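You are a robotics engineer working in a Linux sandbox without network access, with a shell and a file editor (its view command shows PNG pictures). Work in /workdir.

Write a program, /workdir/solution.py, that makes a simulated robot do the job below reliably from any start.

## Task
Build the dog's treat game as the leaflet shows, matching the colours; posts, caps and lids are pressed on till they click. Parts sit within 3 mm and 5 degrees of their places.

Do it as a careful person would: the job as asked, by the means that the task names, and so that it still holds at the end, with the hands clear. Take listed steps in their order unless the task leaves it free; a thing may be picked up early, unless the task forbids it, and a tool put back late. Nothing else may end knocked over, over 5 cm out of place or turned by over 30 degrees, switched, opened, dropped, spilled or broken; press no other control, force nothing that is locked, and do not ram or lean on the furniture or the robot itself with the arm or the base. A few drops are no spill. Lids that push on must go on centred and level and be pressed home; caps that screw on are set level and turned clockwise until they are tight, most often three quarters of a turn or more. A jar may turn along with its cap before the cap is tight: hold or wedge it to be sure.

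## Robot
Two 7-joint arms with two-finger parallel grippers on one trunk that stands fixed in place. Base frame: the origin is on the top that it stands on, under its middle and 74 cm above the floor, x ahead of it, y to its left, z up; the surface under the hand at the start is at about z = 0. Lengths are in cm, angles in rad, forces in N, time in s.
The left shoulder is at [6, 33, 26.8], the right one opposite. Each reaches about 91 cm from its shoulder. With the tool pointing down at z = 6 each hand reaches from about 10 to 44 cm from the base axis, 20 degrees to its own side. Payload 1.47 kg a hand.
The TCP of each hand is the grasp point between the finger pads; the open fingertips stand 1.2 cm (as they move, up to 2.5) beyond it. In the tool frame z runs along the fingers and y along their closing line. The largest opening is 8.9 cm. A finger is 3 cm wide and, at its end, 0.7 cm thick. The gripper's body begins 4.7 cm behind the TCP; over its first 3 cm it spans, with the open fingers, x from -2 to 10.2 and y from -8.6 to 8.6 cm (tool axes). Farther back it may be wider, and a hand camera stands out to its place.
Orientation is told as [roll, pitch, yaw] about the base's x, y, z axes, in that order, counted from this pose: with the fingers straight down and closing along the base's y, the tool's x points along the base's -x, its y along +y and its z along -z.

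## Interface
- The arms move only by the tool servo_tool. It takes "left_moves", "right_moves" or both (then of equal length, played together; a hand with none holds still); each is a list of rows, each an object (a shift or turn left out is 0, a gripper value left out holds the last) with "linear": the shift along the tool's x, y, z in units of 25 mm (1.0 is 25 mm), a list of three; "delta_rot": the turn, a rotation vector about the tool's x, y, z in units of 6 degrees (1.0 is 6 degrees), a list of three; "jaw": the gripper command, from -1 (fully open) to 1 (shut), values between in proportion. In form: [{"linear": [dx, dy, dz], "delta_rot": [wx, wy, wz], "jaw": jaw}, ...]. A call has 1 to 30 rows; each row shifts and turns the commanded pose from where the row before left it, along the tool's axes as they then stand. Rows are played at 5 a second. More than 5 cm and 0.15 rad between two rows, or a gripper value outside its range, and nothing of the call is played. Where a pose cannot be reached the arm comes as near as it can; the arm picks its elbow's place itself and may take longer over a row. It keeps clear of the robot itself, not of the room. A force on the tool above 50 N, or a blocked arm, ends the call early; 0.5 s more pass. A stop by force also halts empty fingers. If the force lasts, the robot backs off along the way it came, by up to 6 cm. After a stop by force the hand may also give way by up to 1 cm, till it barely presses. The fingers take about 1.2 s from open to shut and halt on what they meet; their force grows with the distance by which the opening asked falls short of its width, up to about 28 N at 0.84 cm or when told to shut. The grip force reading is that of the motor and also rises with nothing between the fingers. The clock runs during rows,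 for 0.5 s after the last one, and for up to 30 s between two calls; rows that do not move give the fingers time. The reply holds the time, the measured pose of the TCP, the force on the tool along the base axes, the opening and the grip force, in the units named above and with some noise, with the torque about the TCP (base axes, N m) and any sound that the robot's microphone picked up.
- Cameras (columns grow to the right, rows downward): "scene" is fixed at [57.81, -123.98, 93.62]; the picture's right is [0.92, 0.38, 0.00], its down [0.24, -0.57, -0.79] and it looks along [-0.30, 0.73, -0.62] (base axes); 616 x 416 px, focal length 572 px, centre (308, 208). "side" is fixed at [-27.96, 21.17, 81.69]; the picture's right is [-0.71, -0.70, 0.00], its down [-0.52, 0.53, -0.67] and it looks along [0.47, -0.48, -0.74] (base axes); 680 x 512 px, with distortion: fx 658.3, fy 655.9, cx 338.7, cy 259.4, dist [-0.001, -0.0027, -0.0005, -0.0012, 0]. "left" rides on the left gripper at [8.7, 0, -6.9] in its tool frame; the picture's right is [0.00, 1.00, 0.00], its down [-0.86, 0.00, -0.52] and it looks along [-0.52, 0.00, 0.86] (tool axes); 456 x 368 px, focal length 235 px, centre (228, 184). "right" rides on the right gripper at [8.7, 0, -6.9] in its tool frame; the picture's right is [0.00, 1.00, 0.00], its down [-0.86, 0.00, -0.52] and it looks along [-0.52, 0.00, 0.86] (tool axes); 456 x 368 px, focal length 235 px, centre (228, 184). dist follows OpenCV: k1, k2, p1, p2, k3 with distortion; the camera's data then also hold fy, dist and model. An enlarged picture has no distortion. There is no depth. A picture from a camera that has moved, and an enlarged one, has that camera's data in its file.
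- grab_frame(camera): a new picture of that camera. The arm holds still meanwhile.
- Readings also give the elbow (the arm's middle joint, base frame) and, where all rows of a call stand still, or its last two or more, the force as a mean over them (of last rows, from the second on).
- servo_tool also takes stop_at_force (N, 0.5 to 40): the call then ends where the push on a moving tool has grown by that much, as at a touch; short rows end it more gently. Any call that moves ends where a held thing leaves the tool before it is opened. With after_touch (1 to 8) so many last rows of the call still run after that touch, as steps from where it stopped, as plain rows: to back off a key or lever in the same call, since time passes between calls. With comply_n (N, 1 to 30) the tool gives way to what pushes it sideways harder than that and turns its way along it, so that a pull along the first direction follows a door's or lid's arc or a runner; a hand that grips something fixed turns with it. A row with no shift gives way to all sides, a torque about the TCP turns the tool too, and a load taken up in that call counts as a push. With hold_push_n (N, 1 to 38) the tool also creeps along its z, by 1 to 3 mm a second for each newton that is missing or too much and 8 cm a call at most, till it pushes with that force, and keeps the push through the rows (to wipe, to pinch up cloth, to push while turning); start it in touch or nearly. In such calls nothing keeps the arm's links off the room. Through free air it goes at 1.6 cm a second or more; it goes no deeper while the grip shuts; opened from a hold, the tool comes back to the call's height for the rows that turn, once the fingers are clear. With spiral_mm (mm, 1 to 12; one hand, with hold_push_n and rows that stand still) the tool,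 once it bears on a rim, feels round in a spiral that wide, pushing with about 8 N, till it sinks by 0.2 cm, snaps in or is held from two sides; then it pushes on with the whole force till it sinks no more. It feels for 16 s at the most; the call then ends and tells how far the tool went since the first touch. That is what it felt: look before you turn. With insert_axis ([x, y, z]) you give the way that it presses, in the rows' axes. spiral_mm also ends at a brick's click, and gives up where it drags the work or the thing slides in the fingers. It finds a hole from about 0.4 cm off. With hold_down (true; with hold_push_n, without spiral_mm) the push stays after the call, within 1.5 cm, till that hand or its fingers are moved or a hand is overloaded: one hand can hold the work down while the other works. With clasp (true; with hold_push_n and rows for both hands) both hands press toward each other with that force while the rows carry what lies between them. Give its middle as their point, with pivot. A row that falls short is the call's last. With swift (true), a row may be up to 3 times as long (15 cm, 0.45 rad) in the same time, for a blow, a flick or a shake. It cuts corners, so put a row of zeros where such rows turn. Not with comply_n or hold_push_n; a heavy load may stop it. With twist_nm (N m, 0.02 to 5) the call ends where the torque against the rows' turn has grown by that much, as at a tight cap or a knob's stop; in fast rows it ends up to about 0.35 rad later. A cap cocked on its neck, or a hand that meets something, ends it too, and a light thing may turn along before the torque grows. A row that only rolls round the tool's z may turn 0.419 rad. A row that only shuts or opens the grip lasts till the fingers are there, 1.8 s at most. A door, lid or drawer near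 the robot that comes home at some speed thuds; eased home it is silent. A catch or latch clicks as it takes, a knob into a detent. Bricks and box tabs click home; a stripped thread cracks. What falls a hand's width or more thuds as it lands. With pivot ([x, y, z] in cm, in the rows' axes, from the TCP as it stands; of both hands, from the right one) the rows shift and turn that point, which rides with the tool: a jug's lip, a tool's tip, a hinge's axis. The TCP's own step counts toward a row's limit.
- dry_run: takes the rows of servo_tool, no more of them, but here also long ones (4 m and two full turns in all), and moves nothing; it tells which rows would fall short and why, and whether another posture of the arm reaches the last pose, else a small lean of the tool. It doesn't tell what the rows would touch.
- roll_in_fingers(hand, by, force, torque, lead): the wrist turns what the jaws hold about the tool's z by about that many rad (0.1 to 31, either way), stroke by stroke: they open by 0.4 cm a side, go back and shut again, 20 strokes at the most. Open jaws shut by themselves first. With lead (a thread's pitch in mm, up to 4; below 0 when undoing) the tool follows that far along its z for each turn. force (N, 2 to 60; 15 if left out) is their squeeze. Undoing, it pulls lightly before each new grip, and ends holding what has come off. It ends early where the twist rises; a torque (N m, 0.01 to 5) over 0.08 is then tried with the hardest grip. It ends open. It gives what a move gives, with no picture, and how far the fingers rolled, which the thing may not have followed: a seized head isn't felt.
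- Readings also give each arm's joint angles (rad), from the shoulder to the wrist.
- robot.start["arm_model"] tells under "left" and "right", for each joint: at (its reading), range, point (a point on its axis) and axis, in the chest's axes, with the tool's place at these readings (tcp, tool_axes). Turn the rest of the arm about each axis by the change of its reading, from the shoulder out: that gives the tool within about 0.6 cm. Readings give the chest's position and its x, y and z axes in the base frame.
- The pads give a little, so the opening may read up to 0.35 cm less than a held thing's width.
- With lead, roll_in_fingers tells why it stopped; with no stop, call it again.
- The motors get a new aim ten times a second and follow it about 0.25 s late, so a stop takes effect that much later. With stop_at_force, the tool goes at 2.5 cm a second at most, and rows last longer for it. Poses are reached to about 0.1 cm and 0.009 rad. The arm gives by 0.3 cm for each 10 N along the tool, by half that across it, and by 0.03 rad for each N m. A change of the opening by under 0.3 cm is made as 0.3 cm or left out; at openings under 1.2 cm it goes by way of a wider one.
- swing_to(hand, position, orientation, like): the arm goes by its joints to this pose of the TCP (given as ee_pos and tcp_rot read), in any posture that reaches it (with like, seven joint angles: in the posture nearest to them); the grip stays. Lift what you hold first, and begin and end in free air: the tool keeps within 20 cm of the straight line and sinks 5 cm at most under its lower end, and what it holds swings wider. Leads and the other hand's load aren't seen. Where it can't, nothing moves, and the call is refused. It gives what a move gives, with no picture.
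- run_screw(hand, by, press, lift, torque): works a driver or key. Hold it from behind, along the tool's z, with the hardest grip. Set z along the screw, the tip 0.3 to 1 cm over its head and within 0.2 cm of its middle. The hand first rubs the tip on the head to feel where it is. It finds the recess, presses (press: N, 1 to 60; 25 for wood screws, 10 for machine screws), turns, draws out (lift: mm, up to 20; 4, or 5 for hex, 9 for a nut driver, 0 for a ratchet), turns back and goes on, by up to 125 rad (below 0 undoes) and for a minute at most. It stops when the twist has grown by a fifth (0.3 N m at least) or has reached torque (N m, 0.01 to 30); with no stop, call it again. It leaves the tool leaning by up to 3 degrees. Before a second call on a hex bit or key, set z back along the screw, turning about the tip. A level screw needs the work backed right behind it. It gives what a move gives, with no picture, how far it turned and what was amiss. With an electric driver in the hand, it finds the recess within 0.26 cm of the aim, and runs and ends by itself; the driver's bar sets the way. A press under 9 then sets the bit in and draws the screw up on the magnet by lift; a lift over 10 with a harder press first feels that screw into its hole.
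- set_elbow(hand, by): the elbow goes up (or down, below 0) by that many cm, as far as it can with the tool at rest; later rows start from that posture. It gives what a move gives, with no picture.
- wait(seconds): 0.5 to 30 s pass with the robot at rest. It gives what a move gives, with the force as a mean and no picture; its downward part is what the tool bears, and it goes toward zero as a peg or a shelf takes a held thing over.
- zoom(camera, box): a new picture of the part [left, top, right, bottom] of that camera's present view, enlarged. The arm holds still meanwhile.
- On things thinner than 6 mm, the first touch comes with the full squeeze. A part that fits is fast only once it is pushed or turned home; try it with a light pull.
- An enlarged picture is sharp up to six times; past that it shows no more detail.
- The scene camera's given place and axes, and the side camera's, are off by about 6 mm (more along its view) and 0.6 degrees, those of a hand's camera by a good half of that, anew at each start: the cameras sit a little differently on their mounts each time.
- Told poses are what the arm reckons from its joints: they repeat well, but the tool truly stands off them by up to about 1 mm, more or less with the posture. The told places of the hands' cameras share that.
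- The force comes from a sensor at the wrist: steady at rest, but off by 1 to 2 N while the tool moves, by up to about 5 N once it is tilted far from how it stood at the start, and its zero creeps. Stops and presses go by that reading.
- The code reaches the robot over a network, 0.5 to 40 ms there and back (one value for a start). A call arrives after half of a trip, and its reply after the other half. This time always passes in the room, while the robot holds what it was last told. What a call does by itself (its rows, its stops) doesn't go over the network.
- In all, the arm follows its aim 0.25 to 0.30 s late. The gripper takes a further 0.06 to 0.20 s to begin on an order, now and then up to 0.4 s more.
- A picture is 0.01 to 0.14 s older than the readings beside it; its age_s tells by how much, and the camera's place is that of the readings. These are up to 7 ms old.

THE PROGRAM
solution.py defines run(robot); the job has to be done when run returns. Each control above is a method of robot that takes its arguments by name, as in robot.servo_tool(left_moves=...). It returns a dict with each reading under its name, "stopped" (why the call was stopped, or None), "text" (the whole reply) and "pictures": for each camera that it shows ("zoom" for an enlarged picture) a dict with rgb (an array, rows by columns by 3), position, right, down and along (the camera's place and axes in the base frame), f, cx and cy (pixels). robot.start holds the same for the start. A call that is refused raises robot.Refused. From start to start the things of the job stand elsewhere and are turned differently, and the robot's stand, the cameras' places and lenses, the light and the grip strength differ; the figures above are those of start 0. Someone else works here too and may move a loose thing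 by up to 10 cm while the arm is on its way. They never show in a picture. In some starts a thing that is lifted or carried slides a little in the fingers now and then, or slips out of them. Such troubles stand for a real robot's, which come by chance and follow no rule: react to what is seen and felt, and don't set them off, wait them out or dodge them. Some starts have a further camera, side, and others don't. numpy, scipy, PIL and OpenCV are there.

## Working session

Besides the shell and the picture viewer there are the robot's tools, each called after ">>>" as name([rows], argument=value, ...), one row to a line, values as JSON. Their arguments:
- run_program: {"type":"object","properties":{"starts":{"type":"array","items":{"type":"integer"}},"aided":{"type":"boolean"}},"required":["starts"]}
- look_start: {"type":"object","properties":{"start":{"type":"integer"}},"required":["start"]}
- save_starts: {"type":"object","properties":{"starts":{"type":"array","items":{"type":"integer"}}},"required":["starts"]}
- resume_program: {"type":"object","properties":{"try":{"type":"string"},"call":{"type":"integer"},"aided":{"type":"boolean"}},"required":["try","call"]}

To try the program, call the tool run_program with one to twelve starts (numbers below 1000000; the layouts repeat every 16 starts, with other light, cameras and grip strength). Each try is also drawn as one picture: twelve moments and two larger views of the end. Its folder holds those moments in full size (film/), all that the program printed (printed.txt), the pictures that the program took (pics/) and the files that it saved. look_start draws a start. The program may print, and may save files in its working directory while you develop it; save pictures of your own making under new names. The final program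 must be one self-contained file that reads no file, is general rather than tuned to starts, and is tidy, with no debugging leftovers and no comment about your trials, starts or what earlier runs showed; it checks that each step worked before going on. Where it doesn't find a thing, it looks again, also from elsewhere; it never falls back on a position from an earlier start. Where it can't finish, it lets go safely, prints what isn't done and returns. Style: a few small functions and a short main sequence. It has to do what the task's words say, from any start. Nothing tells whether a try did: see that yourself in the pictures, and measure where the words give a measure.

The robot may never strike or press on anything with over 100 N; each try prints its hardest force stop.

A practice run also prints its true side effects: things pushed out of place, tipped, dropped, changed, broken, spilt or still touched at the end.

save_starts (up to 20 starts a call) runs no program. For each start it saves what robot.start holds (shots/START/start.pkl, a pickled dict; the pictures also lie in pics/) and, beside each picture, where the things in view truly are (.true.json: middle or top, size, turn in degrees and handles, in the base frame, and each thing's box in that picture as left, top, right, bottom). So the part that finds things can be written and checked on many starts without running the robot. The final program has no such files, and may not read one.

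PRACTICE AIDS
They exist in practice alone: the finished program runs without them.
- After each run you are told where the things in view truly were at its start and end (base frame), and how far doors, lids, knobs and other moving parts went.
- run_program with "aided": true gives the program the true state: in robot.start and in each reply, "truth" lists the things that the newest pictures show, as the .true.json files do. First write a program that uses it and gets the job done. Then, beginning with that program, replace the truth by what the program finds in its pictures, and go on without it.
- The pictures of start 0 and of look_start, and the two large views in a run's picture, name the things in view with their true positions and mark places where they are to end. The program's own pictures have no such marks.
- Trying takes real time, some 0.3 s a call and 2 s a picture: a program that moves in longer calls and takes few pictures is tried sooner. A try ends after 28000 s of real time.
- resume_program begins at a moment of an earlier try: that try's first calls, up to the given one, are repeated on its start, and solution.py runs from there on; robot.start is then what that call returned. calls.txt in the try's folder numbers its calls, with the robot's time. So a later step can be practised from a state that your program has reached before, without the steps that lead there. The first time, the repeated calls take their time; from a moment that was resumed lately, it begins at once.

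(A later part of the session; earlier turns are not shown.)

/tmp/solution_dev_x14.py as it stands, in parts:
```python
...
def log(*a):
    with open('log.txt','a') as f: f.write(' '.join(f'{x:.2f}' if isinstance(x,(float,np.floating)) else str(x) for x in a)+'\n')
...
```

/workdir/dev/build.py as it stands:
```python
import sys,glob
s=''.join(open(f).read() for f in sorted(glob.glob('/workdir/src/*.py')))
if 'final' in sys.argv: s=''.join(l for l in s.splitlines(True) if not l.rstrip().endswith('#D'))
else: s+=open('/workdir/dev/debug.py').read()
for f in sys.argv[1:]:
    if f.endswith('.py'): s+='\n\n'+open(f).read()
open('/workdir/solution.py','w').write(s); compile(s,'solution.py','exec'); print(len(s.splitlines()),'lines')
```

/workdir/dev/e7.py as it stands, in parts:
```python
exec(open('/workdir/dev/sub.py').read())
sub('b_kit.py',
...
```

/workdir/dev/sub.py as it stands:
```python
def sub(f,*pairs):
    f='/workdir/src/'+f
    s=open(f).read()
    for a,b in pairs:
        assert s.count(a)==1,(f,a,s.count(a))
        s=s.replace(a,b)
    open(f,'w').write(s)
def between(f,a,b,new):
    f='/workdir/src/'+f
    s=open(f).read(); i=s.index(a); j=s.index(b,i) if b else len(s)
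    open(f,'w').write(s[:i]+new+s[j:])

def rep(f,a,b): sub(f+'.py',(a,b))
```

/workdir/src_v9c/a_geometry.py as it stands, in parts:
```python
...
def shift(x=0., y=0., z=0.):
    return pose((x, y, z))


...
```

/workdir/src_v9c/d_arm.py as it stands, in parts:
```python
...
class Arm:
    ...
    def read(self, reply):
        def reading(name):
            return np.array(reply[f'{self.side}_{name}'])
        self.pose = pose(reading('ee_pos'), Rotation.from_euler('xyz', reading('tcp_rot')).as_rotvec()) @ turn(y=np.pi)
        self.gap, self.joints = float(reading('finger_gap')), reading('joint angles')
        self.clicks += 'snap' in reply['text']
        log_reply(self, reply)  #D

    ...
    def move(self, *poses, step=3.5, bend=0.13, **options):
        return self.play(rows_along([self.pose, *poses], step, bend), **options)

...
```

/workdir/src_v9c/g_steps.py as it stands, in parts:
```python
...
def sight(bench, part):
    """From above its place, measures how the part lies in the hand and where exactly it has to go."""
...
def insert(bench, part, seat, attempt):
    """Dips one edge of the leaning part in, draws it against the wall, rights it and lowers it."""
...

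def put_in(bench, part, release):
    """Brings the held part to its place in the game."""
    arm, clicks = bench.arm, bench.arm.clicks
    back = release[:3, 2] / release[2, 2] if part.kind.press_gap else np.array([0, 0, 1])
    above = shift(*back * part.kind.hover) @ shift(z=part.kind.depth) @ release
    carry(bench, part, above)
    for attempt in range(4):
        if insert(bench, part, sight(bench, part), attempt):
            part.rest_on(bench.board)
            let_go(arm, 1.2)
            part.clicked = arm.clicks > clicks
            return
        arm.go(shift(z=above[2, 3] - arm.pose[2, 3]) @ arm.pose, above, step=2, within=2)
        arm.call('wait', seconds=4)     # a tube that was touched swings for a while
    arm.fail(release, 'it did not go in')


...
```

```bash
cd /workdir; cat src/e_bench.py src/f_plan.py
```

```text
# ---------------------------------------------------------------- what stands where

CLASH = 40.     # the cost of a pose in which the hand would touch another thing


class Bench:
    """The arms, the kit as last seen, and the pictures that show which space is free."""

    def __init__(self, robot):
        self.robot = robot
        self.arms = [Arm(robot, side) for side in ('left', 'right')]
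        self.arm = self.arms[0]     # the one in use
        self.board, self.parts = Thing('board', 'wood'), parts_in_order()
        self.overviews = []

    def others(self, thing):
        return [other for other in (self.board, *self.parts) if other is not thing and other.pose is not None]

    def seat(self, part):
        return self.board.pose @ part.place

    def in_place(self, part, shift_limit, turn_limit):
        errors = [inv(T) @ part.pose @ shift(*part.middle) for T in alike(part, self.seat(part))]
        error = min(errors, key=lambda T: norm(turn_of(T)))
        log('error', part, error[:3, 3] - part.middle, np.degrees(turn_of(error)))  #D
        return (norm(error[:3, 3] - part.middle) < shift_limit
                and norm(turn_of(error)[:3 if part.kind.symmetry else 2]) < turn_limit)

    def use(self, arm):
        for other in self.arms:
            if other is not arm and not other.parked:
                self.arm = other
                other.park(self.board.centre())
        self.arm = arm
        return arm

    def overview(self, point, aside=0.):
        """A picture of that spot from high above, from so far to the side."""
        def cost(arm):
            distance = arm.polar(pose(point))[0]
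            return 0.2 * abs(distance - 36) + max(0, distance - 58) + 8 * arm.parked

        arm = self.use(min(self.arms, key=cost))
        distance, bearing = arm.polar(pose(point))[:2]
        radius, lean = (np.interp(distance, (15, 30, 52, 72), v) for v in ((33, 37, 44, 60), (-0.1, 0.05, 0.45, 0.5)))
        azimuth = arm.clear_of_trunk(bearing, abs(aside) / (radius + 6)) + aside / (radius + 6)
        sideways = distance * np.sin(bearing - azimuth) / 80
        arm.travel(arm.from_polar(radius, azimuth, 36, 0, sideways, -lean), 36, within=np.inf)
        return arm.look()

    def close_ups(self, points, aside=17):
        """Enlarged pictures of these points from two sides."""
        views = (self.overview(points.mean(0), side * aside) for side in (-1, 1))
        return [view.arm.zoom(view, points) for view in views]

    def fit_board(self, views, spread=ON_TABLE, **options):
        """Finds the board anew near where it was, with the posts and caps that are fast on it."""
        board = self.board
        board.pose = before = pose((*board.pose[:2, 3], 0), (0, 0, heading_of(board.pose[:, 0])))
        riders = [part for part in self.parts if part.clicked and part.name != 'lid']
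        share = fit(board, views, self.others(board), spread, riders=riders, **options)
        log_fit(self, board, views, share)  #D
        if share < 0.55:
            board.pose = before
        return share >= 0.55

    def look_at_board(self):
        view = self.overview(self.board.centre())
        if not self.fit_board([view], spread=ROUGHLY, reach=2):
            self.board.pose = next(search(self.board, [view], [], self.board.centre(), 25), self.board.pose)
            if not self.fit_board([view], spread=ROUGHLY, reach=2):
                raise Trouble('the board was not made out')
        return view

    def calibrate(self, arm):
        """Finds how the hand's camera sits on its mount, from pictures of the board."""
        arm.grip(0)
        views = []
        for x, twist in ((-8, -1.5), (8, -1.5), (0, 0), (8, 1.5), (-8, 1.5)):
            spot = self.board.pose @ shift(x, 2, BOARD_TOP)
            radius, azimuth = arm.polar(spot)[:2]
            arm.travel(arm.from_polar(min(radius, 62), azimuth, 21, twist), 21 if views else 32, within=np.inf)
            views.append(arm.look())
            views.append(arm.zoom(views[-1], moved(spot, square(5, 0))))
        if not self.fit_board(views, spread=(1, 1, 0.01, 0.001, 0.001, 0.1), reach=1.2,
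                              camera_spread=(0.4, 0.4, 0.4, 0.01, 0.01, 0.01)):
            arm.mount_error = np.eye(4)
            raise Trouble('the board is not where it was')
        arm.calibrated = True
        log('mount', arm.mount_error[:3, 3], np.degrees(turn_of(arm.mount_error)))  #D

    def find(self, part, views, around, radius, rests=(np.eye(4),), least=0.45):
        """Looks for a loose part where it was, or near by in one of these rests; else it keeps its old pose."""
        before, others = part.pose, self.others(part)
        starts = [] if before is None else [before]
        starts += [T @ turn(z=yaw) for rest in rests for T in search(part, views, others, around, radius, rest)
                   for yaw in ((0, 0.5, -0.5) if part.name == 'post' and T[2, 2] > 0.9 else (0,))]
        views = [view for view in views if view.arm.calibrated] or views
        share = fit_best(part, starts, views, others, at_rest(part))
        log('find', part, share, None if part.pose is None else part.centre())  #D
        if share < least:
            part.pose = before
        return share >= least

    def update_others(self, part, view):
        """Notes where the other loose parts in this view are now; they may have been moved or knocked over."""
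        for other in self.others(part)[1:]:
            if not other.base and view.sees(other.points()) > 0.8 and not self.find(other, [view], other.centre(), 12):
                self.find(other, [view], other.centre(), 18, other.rests(), least=0.75)

    def unseen(self, points):
        """Which of these points no overview showed to be free."""
        return sum(sample(view.free, view.project(points)) for view in self.overviews) < 0.5

    def rooms(self, points, part, within=3):
        """Yields the room that is left between these points and each other thing near them."""
        for other in self.others(part):
            radius = norm(other.corners - other.middle, axis=1).max()
            near = points[norm(points - other.centre(), axis=1) < radius + within]
            if len(near):
                yield outside(other.hull(), near).max(1).min()

    def room(self, points, part):
        """The room between these points and the nearest other thing, or the robot's body."""
        return min([room_to_body(points), *self.rooms(points, part, within=10)])

    def crowding(self, arm, T, gap, part):
        """A cost for how near the hand and wrist come to other things, and to space that was not seen to be free."""
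        points = np.vstack([moved(T, hand_points(gap)), moved(arm.wrist(T), WRIST_POINTS)])
        if points[:, 2].min() < 0.1:
            return np.inf
        cost = sum(2 * max(0, 1.5 - room) ** 2 + CLASH * (room < 0.2) for room in self.rooms(points, part))
        to_body, to_other_arm = room_to_body(points), norm((points - arm.shoulder * (1, -1, 1))[:, :2], axis=1).min()
        cost += 3 * max(0, 1.5 - to_body) ** 2 + CLASH * (to_body < -1) + 4 * max(0, 14.5 - to_other_arm)
        points = points[::3]
        unknown = np.sum(self.unseen(points) & self.unseen(points * (1, 1, 0)) & (points[:, 2] < 30))
        return cost + min(3 * unknown, CLASH + unknown / 2)


def find_board(bench):
    """Looks out from both hands and from the fixed cameras, turning further till the board shows."""
    robot, board, views = bench.robot, bench.board, []
    for arm in bench.arms:
        arm.rise(34)
        arm.grip(0)
    for azimuth in (0, 0.6, -0.4):
        for bench.arm in bench.arms:
            bench.arm.travel(bench.arm.from_polar(33, azimuth * bench.arm.sign, 45, 0, 0, -0.54), 42)
            bench.arm.raise_elbow()
            views.append(bench.arm.look())
        views += [View(robot.grab_frame(camera=name)['pictures'][name])
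                  for name in ('scene', 'side') if name in robot.start['pictures']]
        board.pose = next(search(board, views, [], np.array([35, 0, 0]), 75, least=0.35), None)
        if board.pose is not None:
            return views
    raise Trouble('the board was not found')


def survey(bench):
    """Finds the board and the parts round it."""
    views = find_board(bench)
    views += [bench.overview(moved(bench.board.pose, (x, -4, 0))) for x in (28, -28)]
    views.append(bench.look_at_board())
    bench.calibrate(bench.arm)
    for part in bench.parts:
        bench.find(part, [view for view in views if view.arm], bench.board.centre(), 60)
    for view in views:
        table = cv2.morphologyEx(view.maps['table'], cv2.MORPH_OPEN, np.ones((5, 5)))
        view.free = np.maximum(table, cv2.dilate(np.float32(view.paint(bench.others(None)) > 0), np.ones((7, 7))))
    bench.overviews = views


def examine(bench, part, view):
    """Makes out how the part lies that was glimpsed in this view: from two more sides, or four if it is hidden."""
    around = part.centre() + square(norm(part.corners - part.middle, axis=1).max() + 3, -3, 3)
    views, others, starts = [view] + bench.close_ups(around), bench.others(part), [part.pose]
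    if any(hides(other.hull(), close.told[:3, 3], part.centre()[None]) for other in others for close in views[1:]):
        views += bench.close_ups(around, aside=32)
    for rest in part.rests():
        starts += list(search(part, views, others, part.centre(), 6, rest, np.arange(0, 15, 0.9)))[:1]
    starts += [T @ turn(x=lean) for T in starts[1:] for lean in (0.35, -0.35) if part.name != 'tube']
    fit_best(part, starts, views, others, ANYHOW, reach=1.2)
    share = fit(part, views, others, ANYHOW)
    orient(part, views[1:])
    log_fit(bench, part, views, share, part.pose)  #D
    part.settle()
    return share > 0.45


def locate(bench, part):
    """Looks for a part that may lie anywhere and anyhow: first where it was, then round the board."""
    bench.arm.grip(0)
    bench.look_at_board()
    part.rest_on(None)
    part.in_the_open = False
    last = bench.seat(part) if part.pose is None else part.pose
    ring = moved(bench.board.pose, np.vstack([(0, 0, 0), lathe((28, 0), n=6), lathe((50, 0), n=8)]))
    ring = ring[~bench.unseen(ring)]
    for spot in [last[:3, 3] * (1, 1, 0), *sorted(ring, key=lambda spot: norm(spot - last[:3, 3]))]:
        view, others = bench.overview(spot), bench.others(part)
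        starts = [T for rest in part.rests() for T in search(part, [view], others, spot, 35, rest, (0, BOARD_TOP, 14))]
        if (fit_best(part, [bench.seat(part), *starts], [view], others, ON_TABLE) > 0.3
                and examine(bench, part, view)):
            break
    else:
        part.pose = last
        raise Trouble('it was not found')
    bench.update_others(part, view)
    if bench.in_place(part, *((2, np.inf) if part.clicked else (0.5, 0.1))):
        part.rest_on(bench.board)
    else:
        part.clicked = False


# ---------------------------------------------------------------- planning

@dataclass
class Plan:
    arm: Arm
    grasp: np.ndarray       # the tool's pose at the part
    release: np.ndarray     # the tool's pose at the part's new place
    move: str               # 'build' it in, 'stand' it on the table, or 'push' or 'drag' it into the open


def width_of(part):
    """A cup is taken by its knob while it stands, else by its rim."""
    return 5. if part.name == 'cup' and not part.upright() else part.kind.width


def tilt_of(up):
    """The tilt of the hand at which this direction in the tool's frame points up."""
    return np.arctan2(up[0], -up[2])


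def lowest_tip(T, gap):
    return moved(T, box(*finger_boxes(gap)[0]))[:, 2].min()


def grasps(part):
    """Yields poses of the tool that take the part, each with a cost."""
    frame, width, grips = part.pose, width_of(part), [part.kind.grip]
    if not part.upright():
        grips = {'post': (9., 4.), 'tube': (7.8, 2.3)}.get(part.name, [0.25])[:1 if frame[2, 2] < -0.7 else 2]
    if frame[2, 2] < -0.7 and part.name != 'cup':
        frame = frame @ shift(z=part.height) @ turn(x=np.pi)
    if part.name in ('post', 'cap'):
        yaws = np.arange(0, 2 * np.pi, np.pi / 2)
    else:
        yaws = np.arange(0, 2 * np.pi, np.pi / 6) + (heading_of(frame[2]) if abs(frame[2, 2]) < 0.99 else 0)
    holds = [(grip, yaw, 0.5 * (grips[0] - grip)) for grip, yaw in product(grips, yaws)]
    if part.name == 'tube' and part.upright():  # beside its pins, or else above them
        holds = [(grips[0], half + off, 3.8 * abs(off)) for half in (0, np.pi) for off in (0, 0.3, -0.3)]
        holds += [(7.7, yaw, 15) for yaw in yaws]
    floor = BOARD_TOP if part.in_well() else part.lowest()
    for (grip, yaw, cost), tilt in product(holds, (0, 0.15, -0.15, 0.3, -0.3, 0.45, -0.52, 0.6, 0.75, 0.9, 1.05)):
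        T = frame @ turn(z=yaw) @ hand_pose((0, 0, 0), 0)
        angle = wrap(tilt - tilt_of(T[2]))
        if abs(T[2, 1]) > 0.45 or abs(angle) > 2.2:
            continue
        tips = (1.2 * np.sin(angle), 0, grip + 1.4 * abs(np.sin(angle)) + max(0, -np.cos(angle)))
        T = frame @ turn(z=yaw) @ hand_pose(tips, 0, angle) @ shift(z=-tip_depth(width))
        yield shift(z=max(0, floor + 0.25 - lowest_tip(T, width))) @ T, cost + 10 * abs(tilt) + 10 * abs(T[2, 1])


def before(grasp):
    return grasp @ shift(z=-9)


def into_game(bench, part, grasp):
    """The poses of the tool that put the part, so grasped, in its place, each with a cost."""
    held = inv(grasp) @ part.pose
    over_pins = part.name == 'tube' and abs(held[1, 0]) > 0.4
    if over_pins or not part.upright() or abs(tilt_of(held[:, 2])) > part.kind.most_tilt:
        return []
    return [(T @ inv(held), 0) for T in alike(part, bench.seat(part))]


def free_places(bench, part, arm):
    """The best few places on the table where the hand has room to tilt far both ways, each with a cost."""
    seat, places = bench.seat(part)[:3, 3], []
    builder = min(bench.arms, key=lambda other: norm(other.shoulder - seat))
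    for radius, azimuth in product((36, 42, 49), arm.sign * np.arange(-arm.INWARD, 1.7, 0.14)):
        spot = arm.from_polar(radius, azimuth, 0)[:3, 3]
        room = bench.room(spot + [(0, 0, 1)], part)
        if room > 5 and not bench.unseen(spot + lathe((0, 0), (4, 0), (8, 0), n=8)).any():
            cost = (max(0, 10 - room) + 0.05 * norm(spot - part.centre()) + 0.05 * norm(spot - seat)
                    + max(0, norm(spot - builder.shoulder) - 56))
            for twist in (1.3, -1.3, 0)[:3 if radius > 45 else 2]:
                place = arm.from_polar(radius, azimuth, 0, twist)
                tilted = [shift(z=3) @ place @ turn(y=tilt) for tilt in (-0.52, 1.05)]
                more = sum(arm.strain(T) + bench.crowding(arm, T, 7, part) for T in tilted)
                places.append((place, cost + more + abs(twist)))
    return sorted(places, key=lambda place: place[1])[:8]


def onto_table(part, grasp, places):
    """Yields poses of the tool that set the part down, turned toward upright as far as the hand can, with costs."""
    held, now = inv(grasp) @ part.pose, tilt_of(grasp[2])
    needed = wrap(tilt_of(held[:, 2]) - now)
    for turned in (needed, 0, np.pi / 2, -np.pi / 2):
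        tilt, left = now + turned, abs(wrap(needed - turned))
        T = hand_pose((0, 0, 0), 0, tilt)
        height = -moved(T @ held, part.corners)[:, 2].min()
        fall = max(0, 0.15 - height - lowest_tip(T, width_of(part)))
        facing = turn(z=np.pi * (wrap(needed - turned) < -0.5))     # so that the next turn goes the roomy way
        if -1.1 < tilt < 1.1 and fall < 0.8 and (turned == needed or left < abs(needed) + 0.01 > 0.5):
            for place, cost in places:
                release = shift(z=height + fall) @ place @ facing @ turn(y=tilt)
                yield release, cost + 12 * left + 5 * fall + 2 * abs(tilt)


def best_lift(bench, part, move, limit, settled):
    """The way to lift the part with the most room and the least strain; once settled, the hand would rather stay."""
    if room_to_body(part.points() * (1, 1, 0) + (0, 0, 9.7)) < 0 and limit < np.inf:     # it is under the plate
        return None
    takes = [(cost + arm.strain(T) + 3 * arm.parked - 10 * (settled and unlike(arm.pose, before(T)) < 1), arm, T)
             for T, cost in grasps(part) for arm in bench.arms]
    places = lru_cache(lambda arm: free_places(bench, part, arm))
    best, least, width = None, limit if move == 'build' else np.inf, width_of(part)
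    for cost, arm, grasp in sorted(takes, key=lambda take: take[0]):
        if cost < min(least, limit):
            cost += max(bench.crowding(arm, T, width + 2, part) for T in (grasp, before(grasp)))
        if cost < min(least, limit):
            releases = into_game(bench, part, grasp) if move == 'build' else onto_table(part, grasp, places(arm))
            for release, more in releases:
                total = cost + more + arm.strain(release)
                if total < least:
                    total += bench.crowding(arm, release, width + 1, part)
                if total < least:
                    best, least = Plan(arm, grasp, release, move), total
    if best: best.total = least  #D
    return best


def free_ways(bench, part):
    """Yields shifts that take the part past the other things to where a hand can grip it, each with a cost."""
    points = part.points() + (0, 0, 1.2 if part.in_well() else 0.4)
    plain = [(T, cost) for T, cost in grasps(part) if cost < 5]
    least_room = min(0, bench.room(points, part) - 0.1)
    for bearing, length in product(np.arange(0, 2 * np.pi, np.pi / 8), (3.5, 7, 13)):
        way = moved(turn(z=heading_of(bench.board.pose[:, 0]) + bearing), (length, 0, 0))
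        if bench.room(np.vstack([points + way * share for share in np.linspace(0.2, 1, 8)]), part) > least_room:
            spot, footprint = (part.centre() + way) * (1, 1, 0), (points + way) * (1, 1, 0) + (0, 0, 1)
            unknown = bench.unseen(np.vstack([spot + lathe((4, 0), (8, 0), n=8), spot - way / 2 + square(3, 0)]))
            there = [(shift(*way) @ T, cost) for T, cost in plain]
            taking = min([CLASH] + [cost + arm.strain(T) + bench.crowding(arm, T, width_of(part) + 2, part)
                                    for (T, cost), arm in product(there, bench.arms) if arm.strain(T) < CLASH])
            cramped = 4 * max(0, 6 - bench.room(footprint, part)) + 3 * max(0, 10 - room_to_body(footprint))
            yield way, taking + cramped + 3 * unknown.sum() + 0.3 * length


def touches(part, way):
    """Yields poses of the shut fingertips behind the part or one of its ends, or on its top if that is low."""
    ahead, middle, low, top = way / norm(way), part.centre() * (1, 1, 0), part.lowest(), part.points()[:, 2].max()
    end = part.pose[:3, 2] * (1, 1, 0) * (part.height / 2 - 1.5)
    tips = [('drag', middle + (0, 0, top + 0.5), 5)] if top - low < 4.5 and not part.in_well() else []
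    for side, z in product((0, 1, -1) if norm(np.cross(ahead, end)) > 2.5 else (0,), (low + 0.7, BOARD_TOP + 0.4)):
        line = middle + side * end + (0, 0, z) - np.outer(np.arange(9, 0, -0.1), ahead)
        gaps = outside(part.hull(), line).max(1)
        if low < z < top - 0.7 and gaps.min() < 0:
            tips += [('push', line[np.argmax(gaps < gap)], 10 * abs(side)) for gap in (1.4, 2.3)]
    for (move, tip, cost), yaw, tilt in product(tips, np.arange(0, 2 * np.pi, np.pi / 4), (0, 0.3, 0.6)):
        T = hand_pose(tip + (0, 0, 1.5 * np.sin(tilt)), heading_of(way) + yaw, tilt) @ shift(z=-tip_depth(0))
        yield move, T, cost + 10 * tilt + 3 * abs(np.sin(2 * yaw))


def best_slide(bench, part):
    """The best way to get the part into the open without taking hold of it."""
    slides = [(cost + more + 3 * arm.parked, Plan(arm, T, shift(*way) @ T, move))
              for way, cost in free_ways(bench, part) for move, T, more in touches(part, way) for arm in bench.arms]
    best, least = None, np.inf
    for cost, plan in sorted(slides, key=lambda slide: slide[0]):
        arm, poses = plan.arm, [before(plan.grasp), *np.linspace(plan.grasp, plan.release, 9)]
        if cost < least and outside(part.hull(), moved(plan.grasp, hand_points(0))).max(1).min() > 0.3:
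            cost += arm.strain(plan.grasp) + arm.strain(plan.release)
            if cost < least and all(bench.crowding(arm, T, 0, part) < min(CLASH / 2, least - cost) for T in poses):
                best, least = plan, cost + max(bench.crowding(arm, T, 0, part) for T in poses)
    if best: best.total = least  #D
    return best


def plan_move(bench, part, settled):
    """Plans to take the part to its place; failing that, to stand it on a better spot or to slide it to one."""
    detours = [] if part.in_the_open else [('stand', CLASH), ('slide', CLASH)]
    for move, limit in (('build', CLASH), *detours, ('build', np.inf), ('stand', np.inf)):
        for _ in range(8):
            plan = best_slide(bench, part) if move == 'slide' else best_lift(bench, part, move, limit, settled)
            if not plan:
                break
            arm = bench.use(plan.arm)
            there = [*arm.arc(arm.pose, before(plan.grasp), 32), plan.grasp]
            down = [shift(z=z) @ plan.release for z in (12, 9, 6, 3, 0)]
            onward, last = (down[::-1], []) if move == 'slide' else (arm.arc(plan.grasp, down[0], 26)[:-2], down)
            if arm.reaches(there + onward) and arm.reaches(there + onward + last, any_posture=True):
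                log('plan', part, arm.side, plan.total, plan.move, arm.polar(plan.grasp), arm.polar(plan.release))  #D
                return plan
            if settled or not arm.untangle():
                arm.beyond.append(plan.release if arm.reaches(there + onward[:1]) else plan.grasp)
                log('no reach', arm.side, plan.total, arm.polar(plan.grasp), arm.polar(plan.release), arm.beyond[-1] is plan.grasp)  #D
    raise Trouble('no hand can move it')
```

```bash
cd /workdir; cat dev/debug.py | sed -n 1,80p; grep -n "yellow cap" runs/081_start207/log.txt | head; grep -n -B6 -A10 "lowered.*-8\.0\|lowered.* -8\. " runs/081_start207/log.txt | cut -c1-200 | head -60
```

```text
# ---- debugging
np.set_printoptions(precision=2,suppress=True,linewidth=200)
_L={'n':0,'t':0,'truth':[],'pic':0}
def log(*a):
    with open('log.txt','a') as f: f.write(' '.join(f'{x:.2f}' if isinstance(x,(float,np.floating)) else str(x) for x in a)+'\n')
def log_reply(arm,r):
    _L['t']=r['time_s']; _L['truth']=r.get('truth') or _L['truth']
    extra=[l for l in r['text'].split('\n') if not l.startswith(('left','right','chest','time_s','truth','stopped')) and l.strip()]
    h=arm.side
    with open('moves.txt','a') as f: f.write(f"t={r['time_s']} {h} p={r[h+'_ee_pos']} F={r[h+'_force']} gap={r[h+'_finger_gap']} q={r[h+'_joint angles']} el={r[h+'_elbow']} {(r['stopped'] or '')[:200]} {extra}\n")
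    if (r['stopped'] and 'as much as was asked' not in r['stopped']) or any('heard' in e for e in extra): log('   !',f"t={r['time_s']}",(r['stopped'] or '')[:110],[e[:80] for e in extra if 'heard' in e])
def log_fit(bench,thing,views,share,*Ts):
    _L['pic']+=1
    log(f"fit#{_L['pic']} t={_L['t']}",thing,share,thing.centre(),np.degrees(heading_of(thing.pose[:,0])),*[f"{T[:3,3]}{np.degrees(turn_of(T if T[2,2]>0 else turn(x=np.pi)@T))}" for T in Ts])
    if thing.name!='board' and _L['truth'] and len(views)>=3:
        t=min(_L['truth'],key=lambda t:norm(thing.centre()-t['centre'])); log('    truth',t['name'],thing.centre()-t['centre'],t['tilt'],round(np.degrees(np.arccos(np.clip(thing.pose[2,2],-1,1)))))
    v=views[-1]; im=np.clip(v.rgb,0,255).astype(np.uint8)[...,::-1].copy()
    for c,P,n in v.outline(thing,bench.others(thing)):
        for u in v.project(moved(thing.pose,P)): cv2.circle(im,tuple(int(k) for k in np.round(u)),1,(255,0,255),-1)
    cv2.imwrite(f"fit{_L['pic']:03d}.jpg",im)
def log_trouble(bench,part,trouble):
    import pickle
    _L['n']+=1
    log('TROUBLE',_L['n'],f"t={_L['t']}",part,trouble)
    def vw(v): return dict(told=v.told,f=v.f,centre=v.centre,size=v.size,free=np.packbits(v.free>0.5),side=v.arm and v.arm.side)
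    pickle.dump(dict(board=bench.board.pose,parts=[(p.pose,bool(p.base),p.clicked) for p in bench.parts],part=part and bench.parts.index(part),truth=_L['truth'],
        arms=[{k:v for k,v in vars(a).items() if k not in ('robot','load')} for a in bench.arms],views=[vw(v) for v in bench.overviews]),open(f"trouble{_L['n']}.pkl",'wb'))
17:   search yellow cap 0.71
18:find yellow cap 0.87 [26.81  6.95  1.07]
41:   search yellow cap 0.59
42:find yellow cap 0.98 [26.99  6.93  1.07]
157:   search yellow cap 0.62
158:find yellow cap 0.99 [27.    6.98  0.95]
179:===== yellow cap
180:plan yellow cap right 2.76 build [45.16  1.09  2.61  0.56  0.    0.  ] [28.7   0.29 14.36  1.49 -0.   -0.  ]
181:   search yellow cap 0.62
182:find yellow cap 0.99 [26.94  6.96  0.98]
193-fit#39 t=474.4 board 0.96 [ 29.65 -25.73   1.51] -78.10
194-fit#40 t=474.4 yellow post 0.92 [ 33.52 -24.9    6.93] 101.79 [-0.01 -0.08  0.02][  0.01   0.61 179.89]
195-over [0.71 0.71 0.  ] [1.17 2.44 5.37] [-4.25  4.56  0.21]
196-dipped [0.71 0.71 0.  ] [2.38 1.37 1.77] [-4.25  4.56  0.21]
197-righted [0.71 0.71 0.  ] [-0.54 -1.15  1.88] [ 0.6  -0.33  0.08]
198-   ! t=485.1 stopped in row 10 (right hand): the force on the tool changed by as much as was asked; the commanded pose now  ['heard: snap']
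199:lowered [0.71 0.71 0.  ] [ 0.12 -0.81 -8.04] [0.2  0.07 0.02]
200-fit#41 t=492.4 yellow cap 0.71 [ 33.52 -24.73  19.9 ] 12.53 [-0.08  0.02  3.19][ -2.75   1.83 -89.77] [-0.07  0.03  2.66][ -0.06  -0.74 -89.58]
201-fit#42 t=492.4 board 0.05 [ 29.69 -24.95   1.43] -76.25
202-TROUBLE 1 t=492.4 yellow cap the board is not where it was
203-carry 21.20
204-TROUBLE 2 t=505.2 yellow cap the right hand fell short of its aim
205-carry 21.20
206-TROUBLE 3 t=513.8 yellow cap the right hand fell short of its aim
207-carry 21.20
208-TROUBLE 4 t=522.5 yellow cap the right hand fell short of its aim
209-carry 21.20
```

```bash
cd /workdir; awk -F'[= ]' '$2>=474 && $2<=493' runs/081_start207/moves.txt | sed -E 's/ q=.*el=\[[^]]*\]//' | cut -c1-190; echo; sed -n 181,193p runs/081_start207/log.txt | cut -c1-200; echo; # forces after failed insertions elsewhere
python3 - <<'E'
import glob,re
for d in sorted(glob.glob('/workdir/runs/08[01]_*')+glob.glob('/workdir/runs/077_*')):
    try: L=open(d+'/log.txt').read().split('\n')
    except: continue
    part=None;out=[]
    for i,l in enumerate(L):
        if l.startswith('====='): part=l[6:]
        if l.startswith('lowered'):
            z=re.findall(r'\[([^\]]*)\]',l)[1].split()[2]
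            out.append(f"{part.split()[-1][0:2]}{float(z):.0f}"+('*' if 'snap' in L[i-1] else ''))
    print(d[-12:],' '.join(out))
E
```

```text
t=474.4 right p=[33.5, -24.87, 22.08] F=[0.2, -0.4, 0.1] gap=3.8  []
t=476.5 right p=[33.82, -24.29, 17.72] F=[-0.1, -0.3, -0.1] gap=3.8  []
t=477.6 right p=[33.79, -24.3, 16.32] F=[0.1, -0.2, 0.2] gap=3.8  []
t=479.6 right p=[33.93, -24.38, 15.96] F=[0.1, -0.6, 0.8] gap=3.8 stopped in row 7 (right hand): the force on the tool changed by as much as was asked; the commanded pose now lies on the row
t=482.4 right p=[33.51, -24.96, 15.73] F=[3.8, 0.5, -0.8] gap=3.8  []
t=485.1 right p=[33.58, -24.89, 14.76] F=[0.7, -4.0, 1.0] gap=3.8 stopped in row 10 (right hand): the force on the tool changed by as much as was asked; the commanded pose now lies on the ro
t=486.7 right p=[33.47, -24.7, 22.08] F=[0.2, -0.2, -11.1] gap=3.8  []
t=491.2 right p=[33.51, -24.69, 22.1] F=[0.3, -0.4, -11.2] gap=3.8  []
t=492.4 right p=[33.51, -24.69, 22.1] F=[0.2, -0.5, -11.1] gap=3.8  []

   search yellow cap 0.62
find yellow cap 0.99 [26.94  6.96  0.98]
   search blue cap 0.62
find blue cap 1.00 [26.58  0.57  0.87]
   search orange lid 0.54
find orange lid 0.95 [33.16 11.04  0.94]
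orient yellow cap [ 0.    0.   -0.06 -0.06]
fit#37 t=454.3 yellow cap 1.00 [26.94  6.98  0.99] 4.12
plan yellow cap right -7.02 build [45.13  1.09  2.65  0.55  0.    0.  ] [28.7   0.29 14.36  1.49 -0.   -0.  ]
last look 0.97 0.03
carry 20.74
fit#38 t=474.4 yellow cap 1.00 [ 33.54 -24.94  20.42] 12.72 [-0.07  0.03  2.66][ -0.06  -0.74 -89.58] [-0.03  0.02  2.62][ -0.4   -0.23 -90.11]
fit#39 t=474.4 board 0.96 [ 29.65 -25.73   1.51] -78.10

077_start170 po-17 po-17 po-17 tu-26 tu-26 ca-10 ca-11 ca-11 li-8 li-9 cu-9 cu-10 cu-10
077_start179 po-17 po-18 po-18 tu-26 tu-26 ca-11 ca-10 ca-11 li-1 li-4 li-4 li-11* li-8 cu-10 cu-10 cu-10
077_start180 po-17 po-18 po-18 tu-26 tu-26 ca4 ca5 ca-9 ca-1 ca-11 ca-11 li-9 li-9 cu-10 cu-10 cu-8
077_start181 po-18* po-18 po-18* tu-26 tu-26 ca-10 ca-11 ca-11 li-9 li-4 li-9 cu-9 cu-9 cu-9
077_start182 po-17 po-17 po-17 tu-26 tu-26 ca-11 ca-11 ca-11 li-3 li-9 li-9 cu-9 cu-10 cu-10
077_start184 po-17 po-18 po-17 tu-26 tu-26 ca-11* ca-11 ca-10 li-4 li-4 li1 li-9 li-9 cu-10 cu-9 cu-10
077_start185 po-17 po-18* po-17 tu-26 tu-26 ca-11 ca-11 ca-11 li-8 li-9 cu-9 cu-10 cu-10
077_start187 po-17 po-17 po-17 tu-26 tu-26 ca-11 ca-2 ca-11 ca-11 li-9 li-8 cu-9 cu-9 cu-9
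080_start157 po-17 po-18 po-18 tu-26 tu-26 ca-11* ca-0 ca-11 ca-11 li1 li0 li-9 li-4 li-9
080_start184 po-17 po-17 po-18 tu-26 tu-26 ca-11 ca-11 ca-10 li-9 li-9
/080_start19 po-17 po-17 po-17 tu-26 tu-25 ca-11 ca-11 ca-12 li-9 li1 li-9
/080_start50 po-17 po-18 po-17 tu-26 tu-26 ca-11* ca-1 ca-12 ca-10 li-9 li1 li-9
081_start192 po-17 po-17 po-17 tu-26 tu-26 ca-11 ca-11 ca-11 li-9 li1 li-9 cu-10 cu-10 cu-10
081_start193 po-18* po-17 po-18 tu-26 tu-26 ca-11 ca-12 ca-11 li-10* li-9 cu-10 cu-9 cu-10
081_start194 po-17 po-17 po-17 tu-26 tu-26 ca-11* ca-11 ca-11 li-9 li-9 cu-10 cu-9 cu-4 cu-11
081_start195 po-17 po-18 po-17 tu-26 tu-26 ca-11 ca-11 ca-11 li-9 li-9 cu-10 cu-10 cu-10
081_start199 po-18 po-17 po-17 tu-26 tu-25 ca-10 ca-11 ca-11 li-4 li-5 li-9 li-10* cu-10 cu-8 cu-10
081_start204 po-18* po-18 po-17 tu-26 tu-26 ca-11* ca-12 ca-10 li-9 li-9 cu-9 cu-10 cu-8
081_start205 po-17 po-18 po-18 tu-26 tu-26 ca-9 ca-11 ca-10 li1 li-9 li-9 cu-9 cu-9 cu-11
081_start206 po-17 po-18 po-18 tu-26 tu-26 ca-11 ca-12 ca-12 li-9 li-9 cu-10 cu-10 cu-10
081_start207 po-17 po-18 po-18 tu-26 tu-26 ca-9 ca-8* ca-12 ca-10 li-6 li-7 li-6 li-1 li-2 li-9 li-9 cu-8 cu-9 cu-10
081_start211 po-17 po-18 po-17 tu-26 tu-26 ca-11 ca-11 ca-11 li-9 li-9 cu-10 cu-9 cu-9
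```

```bash
cd /workdir; python3 - <<'E'
import glob,re,numpy as np
rows=[]
for d in sorted(glob.glob('/workdir/runs/08[01]_*')+glob.glob('/workdir/runs/07[5-9]_*')):
    try: L=open(d+'/moves.txt').read().split('\n')
    except: continue
    P=[]
    for l in L:
        m=re.match(r't=([\d.]+) (\w+) p=(\[.*?\]) F=(\[.*?\]) gap=([\d.]+)',l)
        if m: P.append((float(m[1]),eval(m[3]),eval(m[4]),float(m[5]),'stopped' in l))
    for a,b,c in zip(P,P[1:],P[2:]):
        if b[1][2]-a[1][2]>4 and abs(a[3]-b[3])<0.1 and 3.9<c[0]-b[0]<5.5 and abs(c[1][2]-b[1][2])<0.2 and a[3]>1:
            rows.append((d[-8:],a[3],a[2],a[4],c[2][2]))
print(len(rows))
F=np.array([r[2] for r in rows]); print('Fz at end',np.percentile(F[:,2],[0,10,50,90,100]), 'side',np.percentile(np.hypot(F[:,0],F[:,1]),[50,90,100]))
print([r for r in rows if r[2][2]>3 or not r[3]])
print('Fz above',np.percentile([r[4] for r in rows],[0,5,50,95,100]))
E
```

```text
446
Fz at end [-0.9  -0.25  0.8   2.5  14.8 ] side [1.0198039  2.64279164 9.34077085]
[('start170', 6.57, [-0.3, -1.0, 0.0], False, 0.0), ('start181', 2.99, [-0.1, 0.3, -0.6], False, -0.7), ('start187', 3.83, [-0.2, -0.1, 0.1], False, 0.0), ('start157', 4.99, [0.2, -0.5, 0.1], False, 0.1), ('start157', 4.99, [-0.2, 0.2, 0.2], False, 0.1), ('start157', 4.99, [0.5, -0.2, 0.2], False, 0.1), ('start157', 5.06, [0.4, -0.3, 0.0], False, 0.3), ('start157', 5.06, [0.0, -0.2, 0.1], False, 0.3), ('start157', 5.06, [0.1, -0.2, 0.2], False, -0.1), ('start157', 4.99, [0.2, -0.4, 0.0], False, 0.1), ('start157', 4.99, [0.3, -0.2, 0.1], False, 0.3), ('start157', 4.99, [0.6, -3.1, 1.2], False, 0.2), ('start157', 4.96, [0.2, -0.4, 0.3], False, -0.1), ('start157', 4.99, [-0.1, -0.5, 0.2], False, -0.1), ('start157', 4.99, [-0.2, -0.4, -0.2], False, -0.1), ('start157',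 4.99, [-0.6, -0.2, -0.1], False, 0.2), ('start157', 4.99, [-0.4, -1.1, 0.7], False, -0.1), ('start157', 4.99, [0.0, -0.4, 0.1], False, -0.2), ('start157', 5.06, [0.1, -0.3, 0.0], False, -0.2), ('start157', 5.06, [0.3, -0.5, 0.0], False, -0.3), ('start157', 5.06, [0.1, -0.6, -0.2], False, -0.4), ('start157', 4.99, [0.4, -0.7, 0.0], False, -0.2), ('start157', 4.99, [0.2, -0.6, -0.4], False, 0.0), ('start179', 5.03, [-0.1, 0.1, 0.1], False, 0.5), ('start179', 4.96, [-4.0, -3.0, 12.1], False, 0.1), ('start179', 4.96, [-1.2, -0.2, 0.6], False, 0.2), ('start179', 4.96, [0.0, -0.2, 0.3], False, 0.0), ('start179', 4.96, [0.0, -0.2, 0.3], False, 0.2), ('start179', 4.96, [0.0, -0.2, 0.2], False, 0.3), ('start179', 4.93, [0.0, -0.1, 0.1], False, 0.2), ('start179', 4.93, [0.0, -0.6, 0.0], False, -0.2), ('start179', 4.93, [-1.4, -0.5, 0.5], False, 0.3), ('start179', 4.93, [0.0, -0.2, 0.1], False, 0.0), ('start180', 5.04, [-1.0, 0.2, 0.1], False, -0.1), ('start180', 5.04, [-1.0, 1.2, 0.3], False, 0.2), ('start180', 5.04, [-1.0, 1.8, 1.5], False, 0.1), ('start180', 5.04, [-1.5, 2.7, 0.8], False, 0.2), ('start180', 5.04, [-1.2, 0.3, 0.3], False, 0.0), ('start180', 5.04, [-1.1, 0.9, 0.2], False, 0.0), ('start180', 5.04, [-1.5, 2.6, 1.0], False, -0.1), ('start180', 5.04, [-1.1, 0.6, 0.2], False, -0.1), ('start180', 5.04, [-1.0, 0.4, 0.1], False, 0.1), ('start180', 5.04, [-1.2, 0.5, 0.4], False, 0.1), ('start180', 5.04, [-1.3, 1.0, 0.2], False, 0.4), ('start180', 5.04, [-1.2, 0.9, 0.3], False, 0.4), ('start180', 5.04, [-1.0, 1.1, 0.5], False, 0.2), ('start180', 5.04, [-1.4, 1.2, 0.4], False, 0.3), ('start180', 5.04, [-1.6, 2.9, 0.7], False, 0.3), ('start180', 5.04, [-1.3, 0.2, 0.4], False, 0.6), ('start180', 5.04, [-1.1, 0.1, 0.6], False, 0.3), ('start180', 5.0, [-0.9, 0.2, 0.1], False, 0.1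), ('start180', 4.96, [-1.3, -0.3, 0.3], False, 0.3), ('start180', 4.96, [-0.9, -3.3, 1.7], False, 0.4), ('start180', 4.96, [0.1, -3.8, 2.5], False, 0.4), ('start180', 4.96, [-0.4, -2.3, 1.0], False, 0.4), ('start180', 4.96, [-0.9, -1.0, 0.8], False, 0.1), ('start180', 4.96, [-1.2, 0.4, 0.2], False, 0.3), ('start180', 4.96, [-1.0, 0.3, 0.7], False, 0.5), ('start184', 4.99, [-0.1, -0.4, -0.8], False, -0.5), ('start184', 4.99, [-0.4, 0.7, -0.5], False, -0.7), ('start184', 4.99, [0.0, -0.2, -0.6], False, -0.6), ('start184', 4.99, [-0.3, 1.1, 0.1], False, -0.7), ('start184', 4.99, [-0.6, 2.6, 0.6], False, -0.5), ('start184', 4.99, [-0.4, -0.2, -0.3], False, -0.4), ('start184', 4.99, [-0.5, -0.1, -0.5], False, -0.5), ('start184', 4.99, [-0.7, -0.7, -0.4], False, -0.3), ('start184', 4.99, [-0.6, -0.4, -0.3], False, -0.3), ('start184', 4.96, [-0.5, -0.3, -0.3], False, -0.5), ('start184', 4.96, [-0.6, -0.1, -0.4], False, -0.5), ('start184', 4.96, [-0.7, -0.3, -0.7], False, -0.6), ('start184', 4.96, [-1.1, 0.1, -0.4], False, -0.4), ('start184', 4.96, [-0.5, -3.5, 0.9], False, -0.4), ('start184', 4.96, [-0.7, -2.1, 0.5], False, -0.4), ('start184', 4.96, [-0.8, -3.6, 1.2], False, -0.4), ('start184', 4.96, [-0.8, -0.6, 0.5], False, -0.1), ('start184', 4.96, [-1.2, 0.0, 0.2], False, -0.1), ('start184', 4.96, [-0.9, -3.1, 1.1], False, 0.0), ('start184', 4.96, [-0.7, 0.0, 0.3], False, 0.0), ('start184', 4.96, [-0.1, -3.2, 1.0], False, -0.6), ('_start19', 5.0, [0.4, -0.2, 0.6], False, 0.1), ('_start19', 5.0, [-1.8, -1.9, 8.5], False, 0.4), ('_start19', 5.0, [0.2, -0.5, 0.2], False, 0.3), ('_start19', 5.0, [0.2, -0.3, 0.9], False, 0.5), ('_start19', 5.0, [0.1, -0.4, 0.5], False, 0.1), ('_start19', 5.0, [0.5, -0.4, 0.4], False, 0.3), ('_start19', 5.0, [0.2, -0.3, 0.4], False, 0.1), ('_start19',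 5.0, [0.2, -0.3, 0.1], False, -0.3), ('_start19', 5.0, [0.3, -0.2, 0.1], False, -0.3), ('_start19', 5.0, [0.0, -3.5, 10.0], False, -0.3), ('_start19', 5.05, [0.5, -0.7, -0.3], False, -0.4), ('_start19', 5.0, [0.6, -0.4, -0.2], False, -0.4), ('_start19', 5.0, [0.7, -0.2, -0.5], False, -0.6), ('_start19', 5.0, [1.1, -0.2, -0.6], False, -0.8), ('_start19', 4.95, [1.0, -0.1, -0.5], False, -0.6), ('_start19', 4.95, [0.7, -0.2, -0.5], False, -0.6), ('_start19', 4.95, [0.7, -0.2, -0.3], False, -0.6), ('_start19', 4.95, [0.6, -0.1, -0.3], False, -0.8), ('_start19', 4.95, [1.2, 0.1, -0.4], False, -0.6), ('_start19', 4.95, [0.9, 0.1, -0.2], False, -0.4), ('_start19', 4.95, [0.8, 0.0, -0.5], False, -0.5), ('_start50', 4.97, [-1.4, -0.3, 0.4], False, 0.4), ('_start50', 4.97, [-1.2, 0.1, 0.6], False, 0.5), ('_start50', 4.97, [-1.3, 3.3, 1.6], False, 0.2), ('_start50', 4.97, [-1.1, 2.3, 1.9], False, 0.6), ('_start50', 4.97, [-1.3, -0.4, 0.6], False, 0.8), ('_start50', 4.97, [-1.6, -0.1, 0.9], False, 0.8), ('_start50', 4.97, [-1.4, -0.4, 0.9], False, 1.1), ('_start50', 4.97, [-1.6, 0.5, 1.1], False, 0.8), ('_start50', 4.97, [-1.9, 2.6, 2.2], False, 1.1), ('_start50', 4.97, [-2.1, 1.8, 1.0], False, 1.0), ('_start50', 4.97, [-2.0, 3.6, 2.3], False, 1.2), ('_start50', 4.97, [-1.3, 1.0, 1.4], False, 1.5), ('_start50', 4.97, [-1.7, 0.0, 1.7], False, 1.4), ('_start50', 4.97, [-1.6, 3.4, 2.4], False, 1.7), ('_start50', 4.92, [-1.2, 0.9, 2.0], False, 1.5), ('_start50', 4.92, [-1.2, 0.0, 1.5], False, 1.6), ('_start50', 4.99, [-1.4, 0.0, 1.7], False, 1.8), ('_start50', 4.99, [-1.2, -0.5, 1.9], False, 1.6), ('_start50', 4.97, [-1.4, 2.1, 2.5], False, 1.8), ('_start50', 4.97, [-1.3, -0.3, 1.7], False, 1.8), ('_start50', 4.97, [-1.9, -0.1, 3.3], True, 1.5), ('_start50', 4.97, [-3.5, 0.9, 4.6], True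, 1.6), ('_start50', 4.97, [-1.2, 1.3, 2.6], False, 1.6), ('_start50', 4.97, [-1.4, 0.0, 1.8], False, 1.6), ('_start50', 4.97, [-3.2, -0.3, 5.2], True, 1.6), ('_start50', 4.97, [-1.1, 2.1, 2.9], False, 1.8), ('_start50', 4.97, [-1.0, 0.8, 2.3], False, 1.7), ('_start50', 4.97, [-1.1, 0.2, 2.4], False, 1.4), ('_start50', 4.92, [-1.1, 1.0, 1.9], False, 1.6), ('_start50', 4.92, [-0.6, -0.5, 1.7], False, 1.7), ('start157', 4.99, [0.1, 2.0, 3.1], False, 0.7), ('start157', 4.99, [-2.0, -2.1, 4.4], True, 0.6), ('start157', 4.99, [-0.7, -1.4, 1.9], False, 0.7), ('start157', 4.99, [-0.1, -1.1, 2.4], False, 0.5), ('start157', 4.99, [-0.5, -0.2, 0.5], False, 0.6), ('start157', 4.96, [-0.2, 2.5, 3.3], False, 0.7), ('start157', 4.96, [-0.3, 0.2, 0.7], False, 0.6), ('start157', 4.96, [-0.3, -1.6, 1.1], False, 0.3), ('start157', 4.96, [-0.4, -0.6, 0.5], False, 0.5), ('start157', 4.96, [0.0, 2.6, 1.1], False, 0.4), ('start157', 4.96, [-0.1, 2.4, 1.1], False, 0.4), ('start157', 4.96, [-2.7, -0.7, 4.0], True, 0.5), ('start157', 4.99, [-0.2, -0.2, 0.6], False, 0.7), ('start157', 4.99, [0.0, 1.1, 2.2], False, 0.5), ('start157', 4.99, [0.2, -0.2, 0.8], False, 1.0), ('start157', 4.99, [0.3, -0.2, 1.6], False, 0.7), ('start157', 4.99, [-0.2, -0.4, 1.3], False, 0.6), ('start157', 4.99, [-0.4, -2.0, 1.3], False, 0.5), ('start157', 4.96, [-0.2, -0.6, 0.6], False, 0.4), ('start157', 4.96, [-0.3, -0.2, 0.3], False, 0.5), ('start157', 4.96, [-0.5, -0.6, 0.5], False, 0.5), ('start157', 4.96, [-0.3, 3.6, 2.2], False, 0.3), ('start157', 4.96, [-0.3, -0.2, 0.5], False, 0.3), ('start157', 4.96, [-0.7, -0.2, 0.5], False, 0.4), ('start157', 4.96, [0.0, 2.7, 1.3], False, 0.3), ('start157', 4.96, [-0.5, -0.2, 0.5], False, 0.5), ('start184', 4.96, [-0.1, 1.5, 0.9], False, -0.7), ('start184', 4.96, [1.0, 1.0, 2.1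], False, -0.7), ('start184', 4.96, [-3.0, -3.8, 4.0], True, -0.6), ('start184', 4.96, [-0.1, -0.2, -0.7], False, -0.6), ('start184', 4.96, [-0.3, -0.1, -0.6], False, -0.7), ('start184', 4.96, [-0.4, -0.1, -0.6], False, -0.5), ('start184', 4.96, [-0.4, -0.1, -0.5], False, -0.4), ('start184', 4.96, [-0.2, 0.0, -0.5], False, -0.5), ('start184', 4.96, [-0.3, -0.9, -0.2], False, -0.1), ('start184', 4.96, [-0.4, 0.1, -0.2], False, -0.5), ('start184', 4.96, [-0.4, -0.7, 0.4], False, -0.1), ('start184', 4.99, [-0.5, -1.1, -0.3], False, -0.5), ('start184', 4.99, [-0.4, -2.8, 2.2], False, -0.5), ('start184', 4.99, [-1.0, -0.5, -0.3], False, -0.7), ('start184', 4.99, [-1.2, 0.1, -0.3], False, -0.3), ('start184', 4.96, [-0.9, -0.3, 0.2], False, -0.3), ('start184', 4.96, [-1.3, -0.3, 0.0], False, -0.1), ('start184', 4.96, [-1.2, -0.2, 0.0], False, 0.0), ('_start19', 5.05, [0.0, -0.3, 0.6], False, 0.5), ('_start19', 5.05, [-0.8, -0.4, 0.5], False, 0.3), ('_start19', 5.05, [-0.8, -0.5, 0.7], False, 0.4), ('_start19', 5.05, [0.0, -0.2, 0.5], False, 0.1), ('_start19', 5.05, [0.5, -0.2, 0.4], False, 0.6), ('_start19', 5.05, [0.3, -0.4, 0.7], False, 0.4), ('_start19', 5.05, [0.4, -0.4, 0.5], False, 0.1), ('_start19', 5.05, [0.0, -0.3, 0.8], False, 0.3), ('_start19', 5.05, [0.2, -0.3, 0.0], False, 0.3), ('_start19', 5.05, [-2.1, 1.9, 4.1], True, 0.2), ('_start19', 5.05, [0.6, -0.4, 0.2], False, 0.2), ('_start19', 5.05, [-1.4, 0.0, 1.9], False, -0.1), ('_start19', 5.0, [0.7, 0.1, -0.3], False, -0.6), ('_start19', 5.0, [-1.8, 0.2, 1.3], False, -0.5), ('_start19', 5.0, [-1.2, -0.6, -0.2], False, -0.4), ('_start19', 5.0, [0.0, -0.3, -0.1], False, -0.5), ('_start19', 5.0, [-1.3, -1.0, 0.0], False, -0.4), ('_start19', 5.0, [5.0, 0.5, 0.9], False, -0.6), ('_start19', 5.0, [3.2, 0.4, -0.2], False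, -0.5), ('_start19', 4.95, [4.8, -0.2, 0.9], False, -0.4), ('_start19', 4.95, [-1.8, -0.2, -0.1], False, -0.7), ('_start19', 4.95, [0.8, -0.2, -0.2], False, -0.5), ('_start19', 4.95, [2.5, -9.0, 12.9], False, -0.8), ('_start50', 4.97, [-1.3, 1.2, 0.8], False, 0.4), ('_start50', 4.97, [-1.0, 2.6, 1.5], False, 0.4), ('_start50', 4.97, [-1.3, 2.7, 1.4], False, 0.8), ('_start50', 4.97, [-2.1, 0.5, 0.9], False, 1.0), ('_start50', 4.97, [-0.9, 2.6, 1.8], False, 1.1), ('_start50', 4.97, [-1.4, 0.1, 0.9], False, 1.1), ('_start50', 4.97, [-1.3, 2.8, 2.8], False, 1.4), ('_start50', 4.97, [-1.8, 2.8, 2.0], False, 1.3), ('_start50', 4.92, [-1.4, 2.0, 1.9], False, 1.4), ('_start50', 4.92, [-1.4, 0.1, 1.9], False, 1.3), ('_start50', 4.92, [-1.4, 0.0, 2.4], False, 1.5), ('_start50', 4.99, [-4.5, 1.7, 5.7], True, 1.4), ('_start50', 4.97, [-1.9, 1.6, 3.8], False, 1.5), ('_start50', 4.97, [-1.2, -0.1, 1.6], False, 1.7), ('_start50', 4.97, [-1.1, 0.7, 1.8], False, 1.7), ('_start50', 4.97, [-0.4, -0.6, 3.1], True, 1.6), ('_start50', 4.97, [-0.9, -0.1, 1.5], False, 1.4), ('_start50', 4.97, [-1.0, 0.2, 1.8], False, 1.9), ('_start50', 4.97, [-1.1, 0.1, 1.9], False, 1.9), ('_start50', 4.97, [-1.2, -1.0, 2.0], False, 1.4), ('_start50', 4.97, [-2.3, -0.7, 3.2], True, 1.7), ('_start50', 4.97, [-1.4, -0.2, 1.8], False, 1.8), ('_start50', 4.97, [-0.9, -1.0, 2.3], False, 1.6), ('_start50', 4.97, [-1.3, -0.3, 1.8], False, 1.6), ('_start50', 4.97, [-0.8, -0.3, 1.3], False, 1.6), ('start207', 5.05, [7.2, -3.8, 10.7], False, -0.5), ('start207', 5.05, [-1.7, -4.7, 10.9], False, -0.7), ('start207', 4.98, [0.0, 0.5, 14.8], False, -0.9)]
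Fz above [-11.2   -0.7    0.05   1.6    1.9 ]
```

```bash
cd /workdir; python3 - <<'E'
exec(open('/workdir/dev/sub.py').read())
rep('d_arm',"self.gap, self.joints = float(reading('finger_gap')), reading('joint angles')",
 "self.gap, self.joints, self.force = float(reading('finger_gap')), reading('joint angles'), reading('force')")
rep('g_steps','''def put_in(bench, part, release):''','''def is_fast(arm):
    """Tries the held part with a short pull: if it is fast, the hand feels the weight of the game."""
    start = arm.pose
    arm.move(shift(z=1.5) @ start, step=0.5)
    fast = arm.force[2] < -5
    log('pull', arm.force)  #D
    if fast:
        arm.move(start, step=0.5)
    return fast


def put_in(bench, part, release):''')
rep('g_steps',"if insert(bench, part, sight(bench, part), attempt):","if insert(bench, part, sight(bench, part), attempt) or arm.clicks > clicks or is_fast(arm):")
E
python3 dev/build.py; awk 'length>120 && !/#D$/' src/*.py; rm -rf src_v9d; cp -r src src_v9d
```

```text
1586 lines
```

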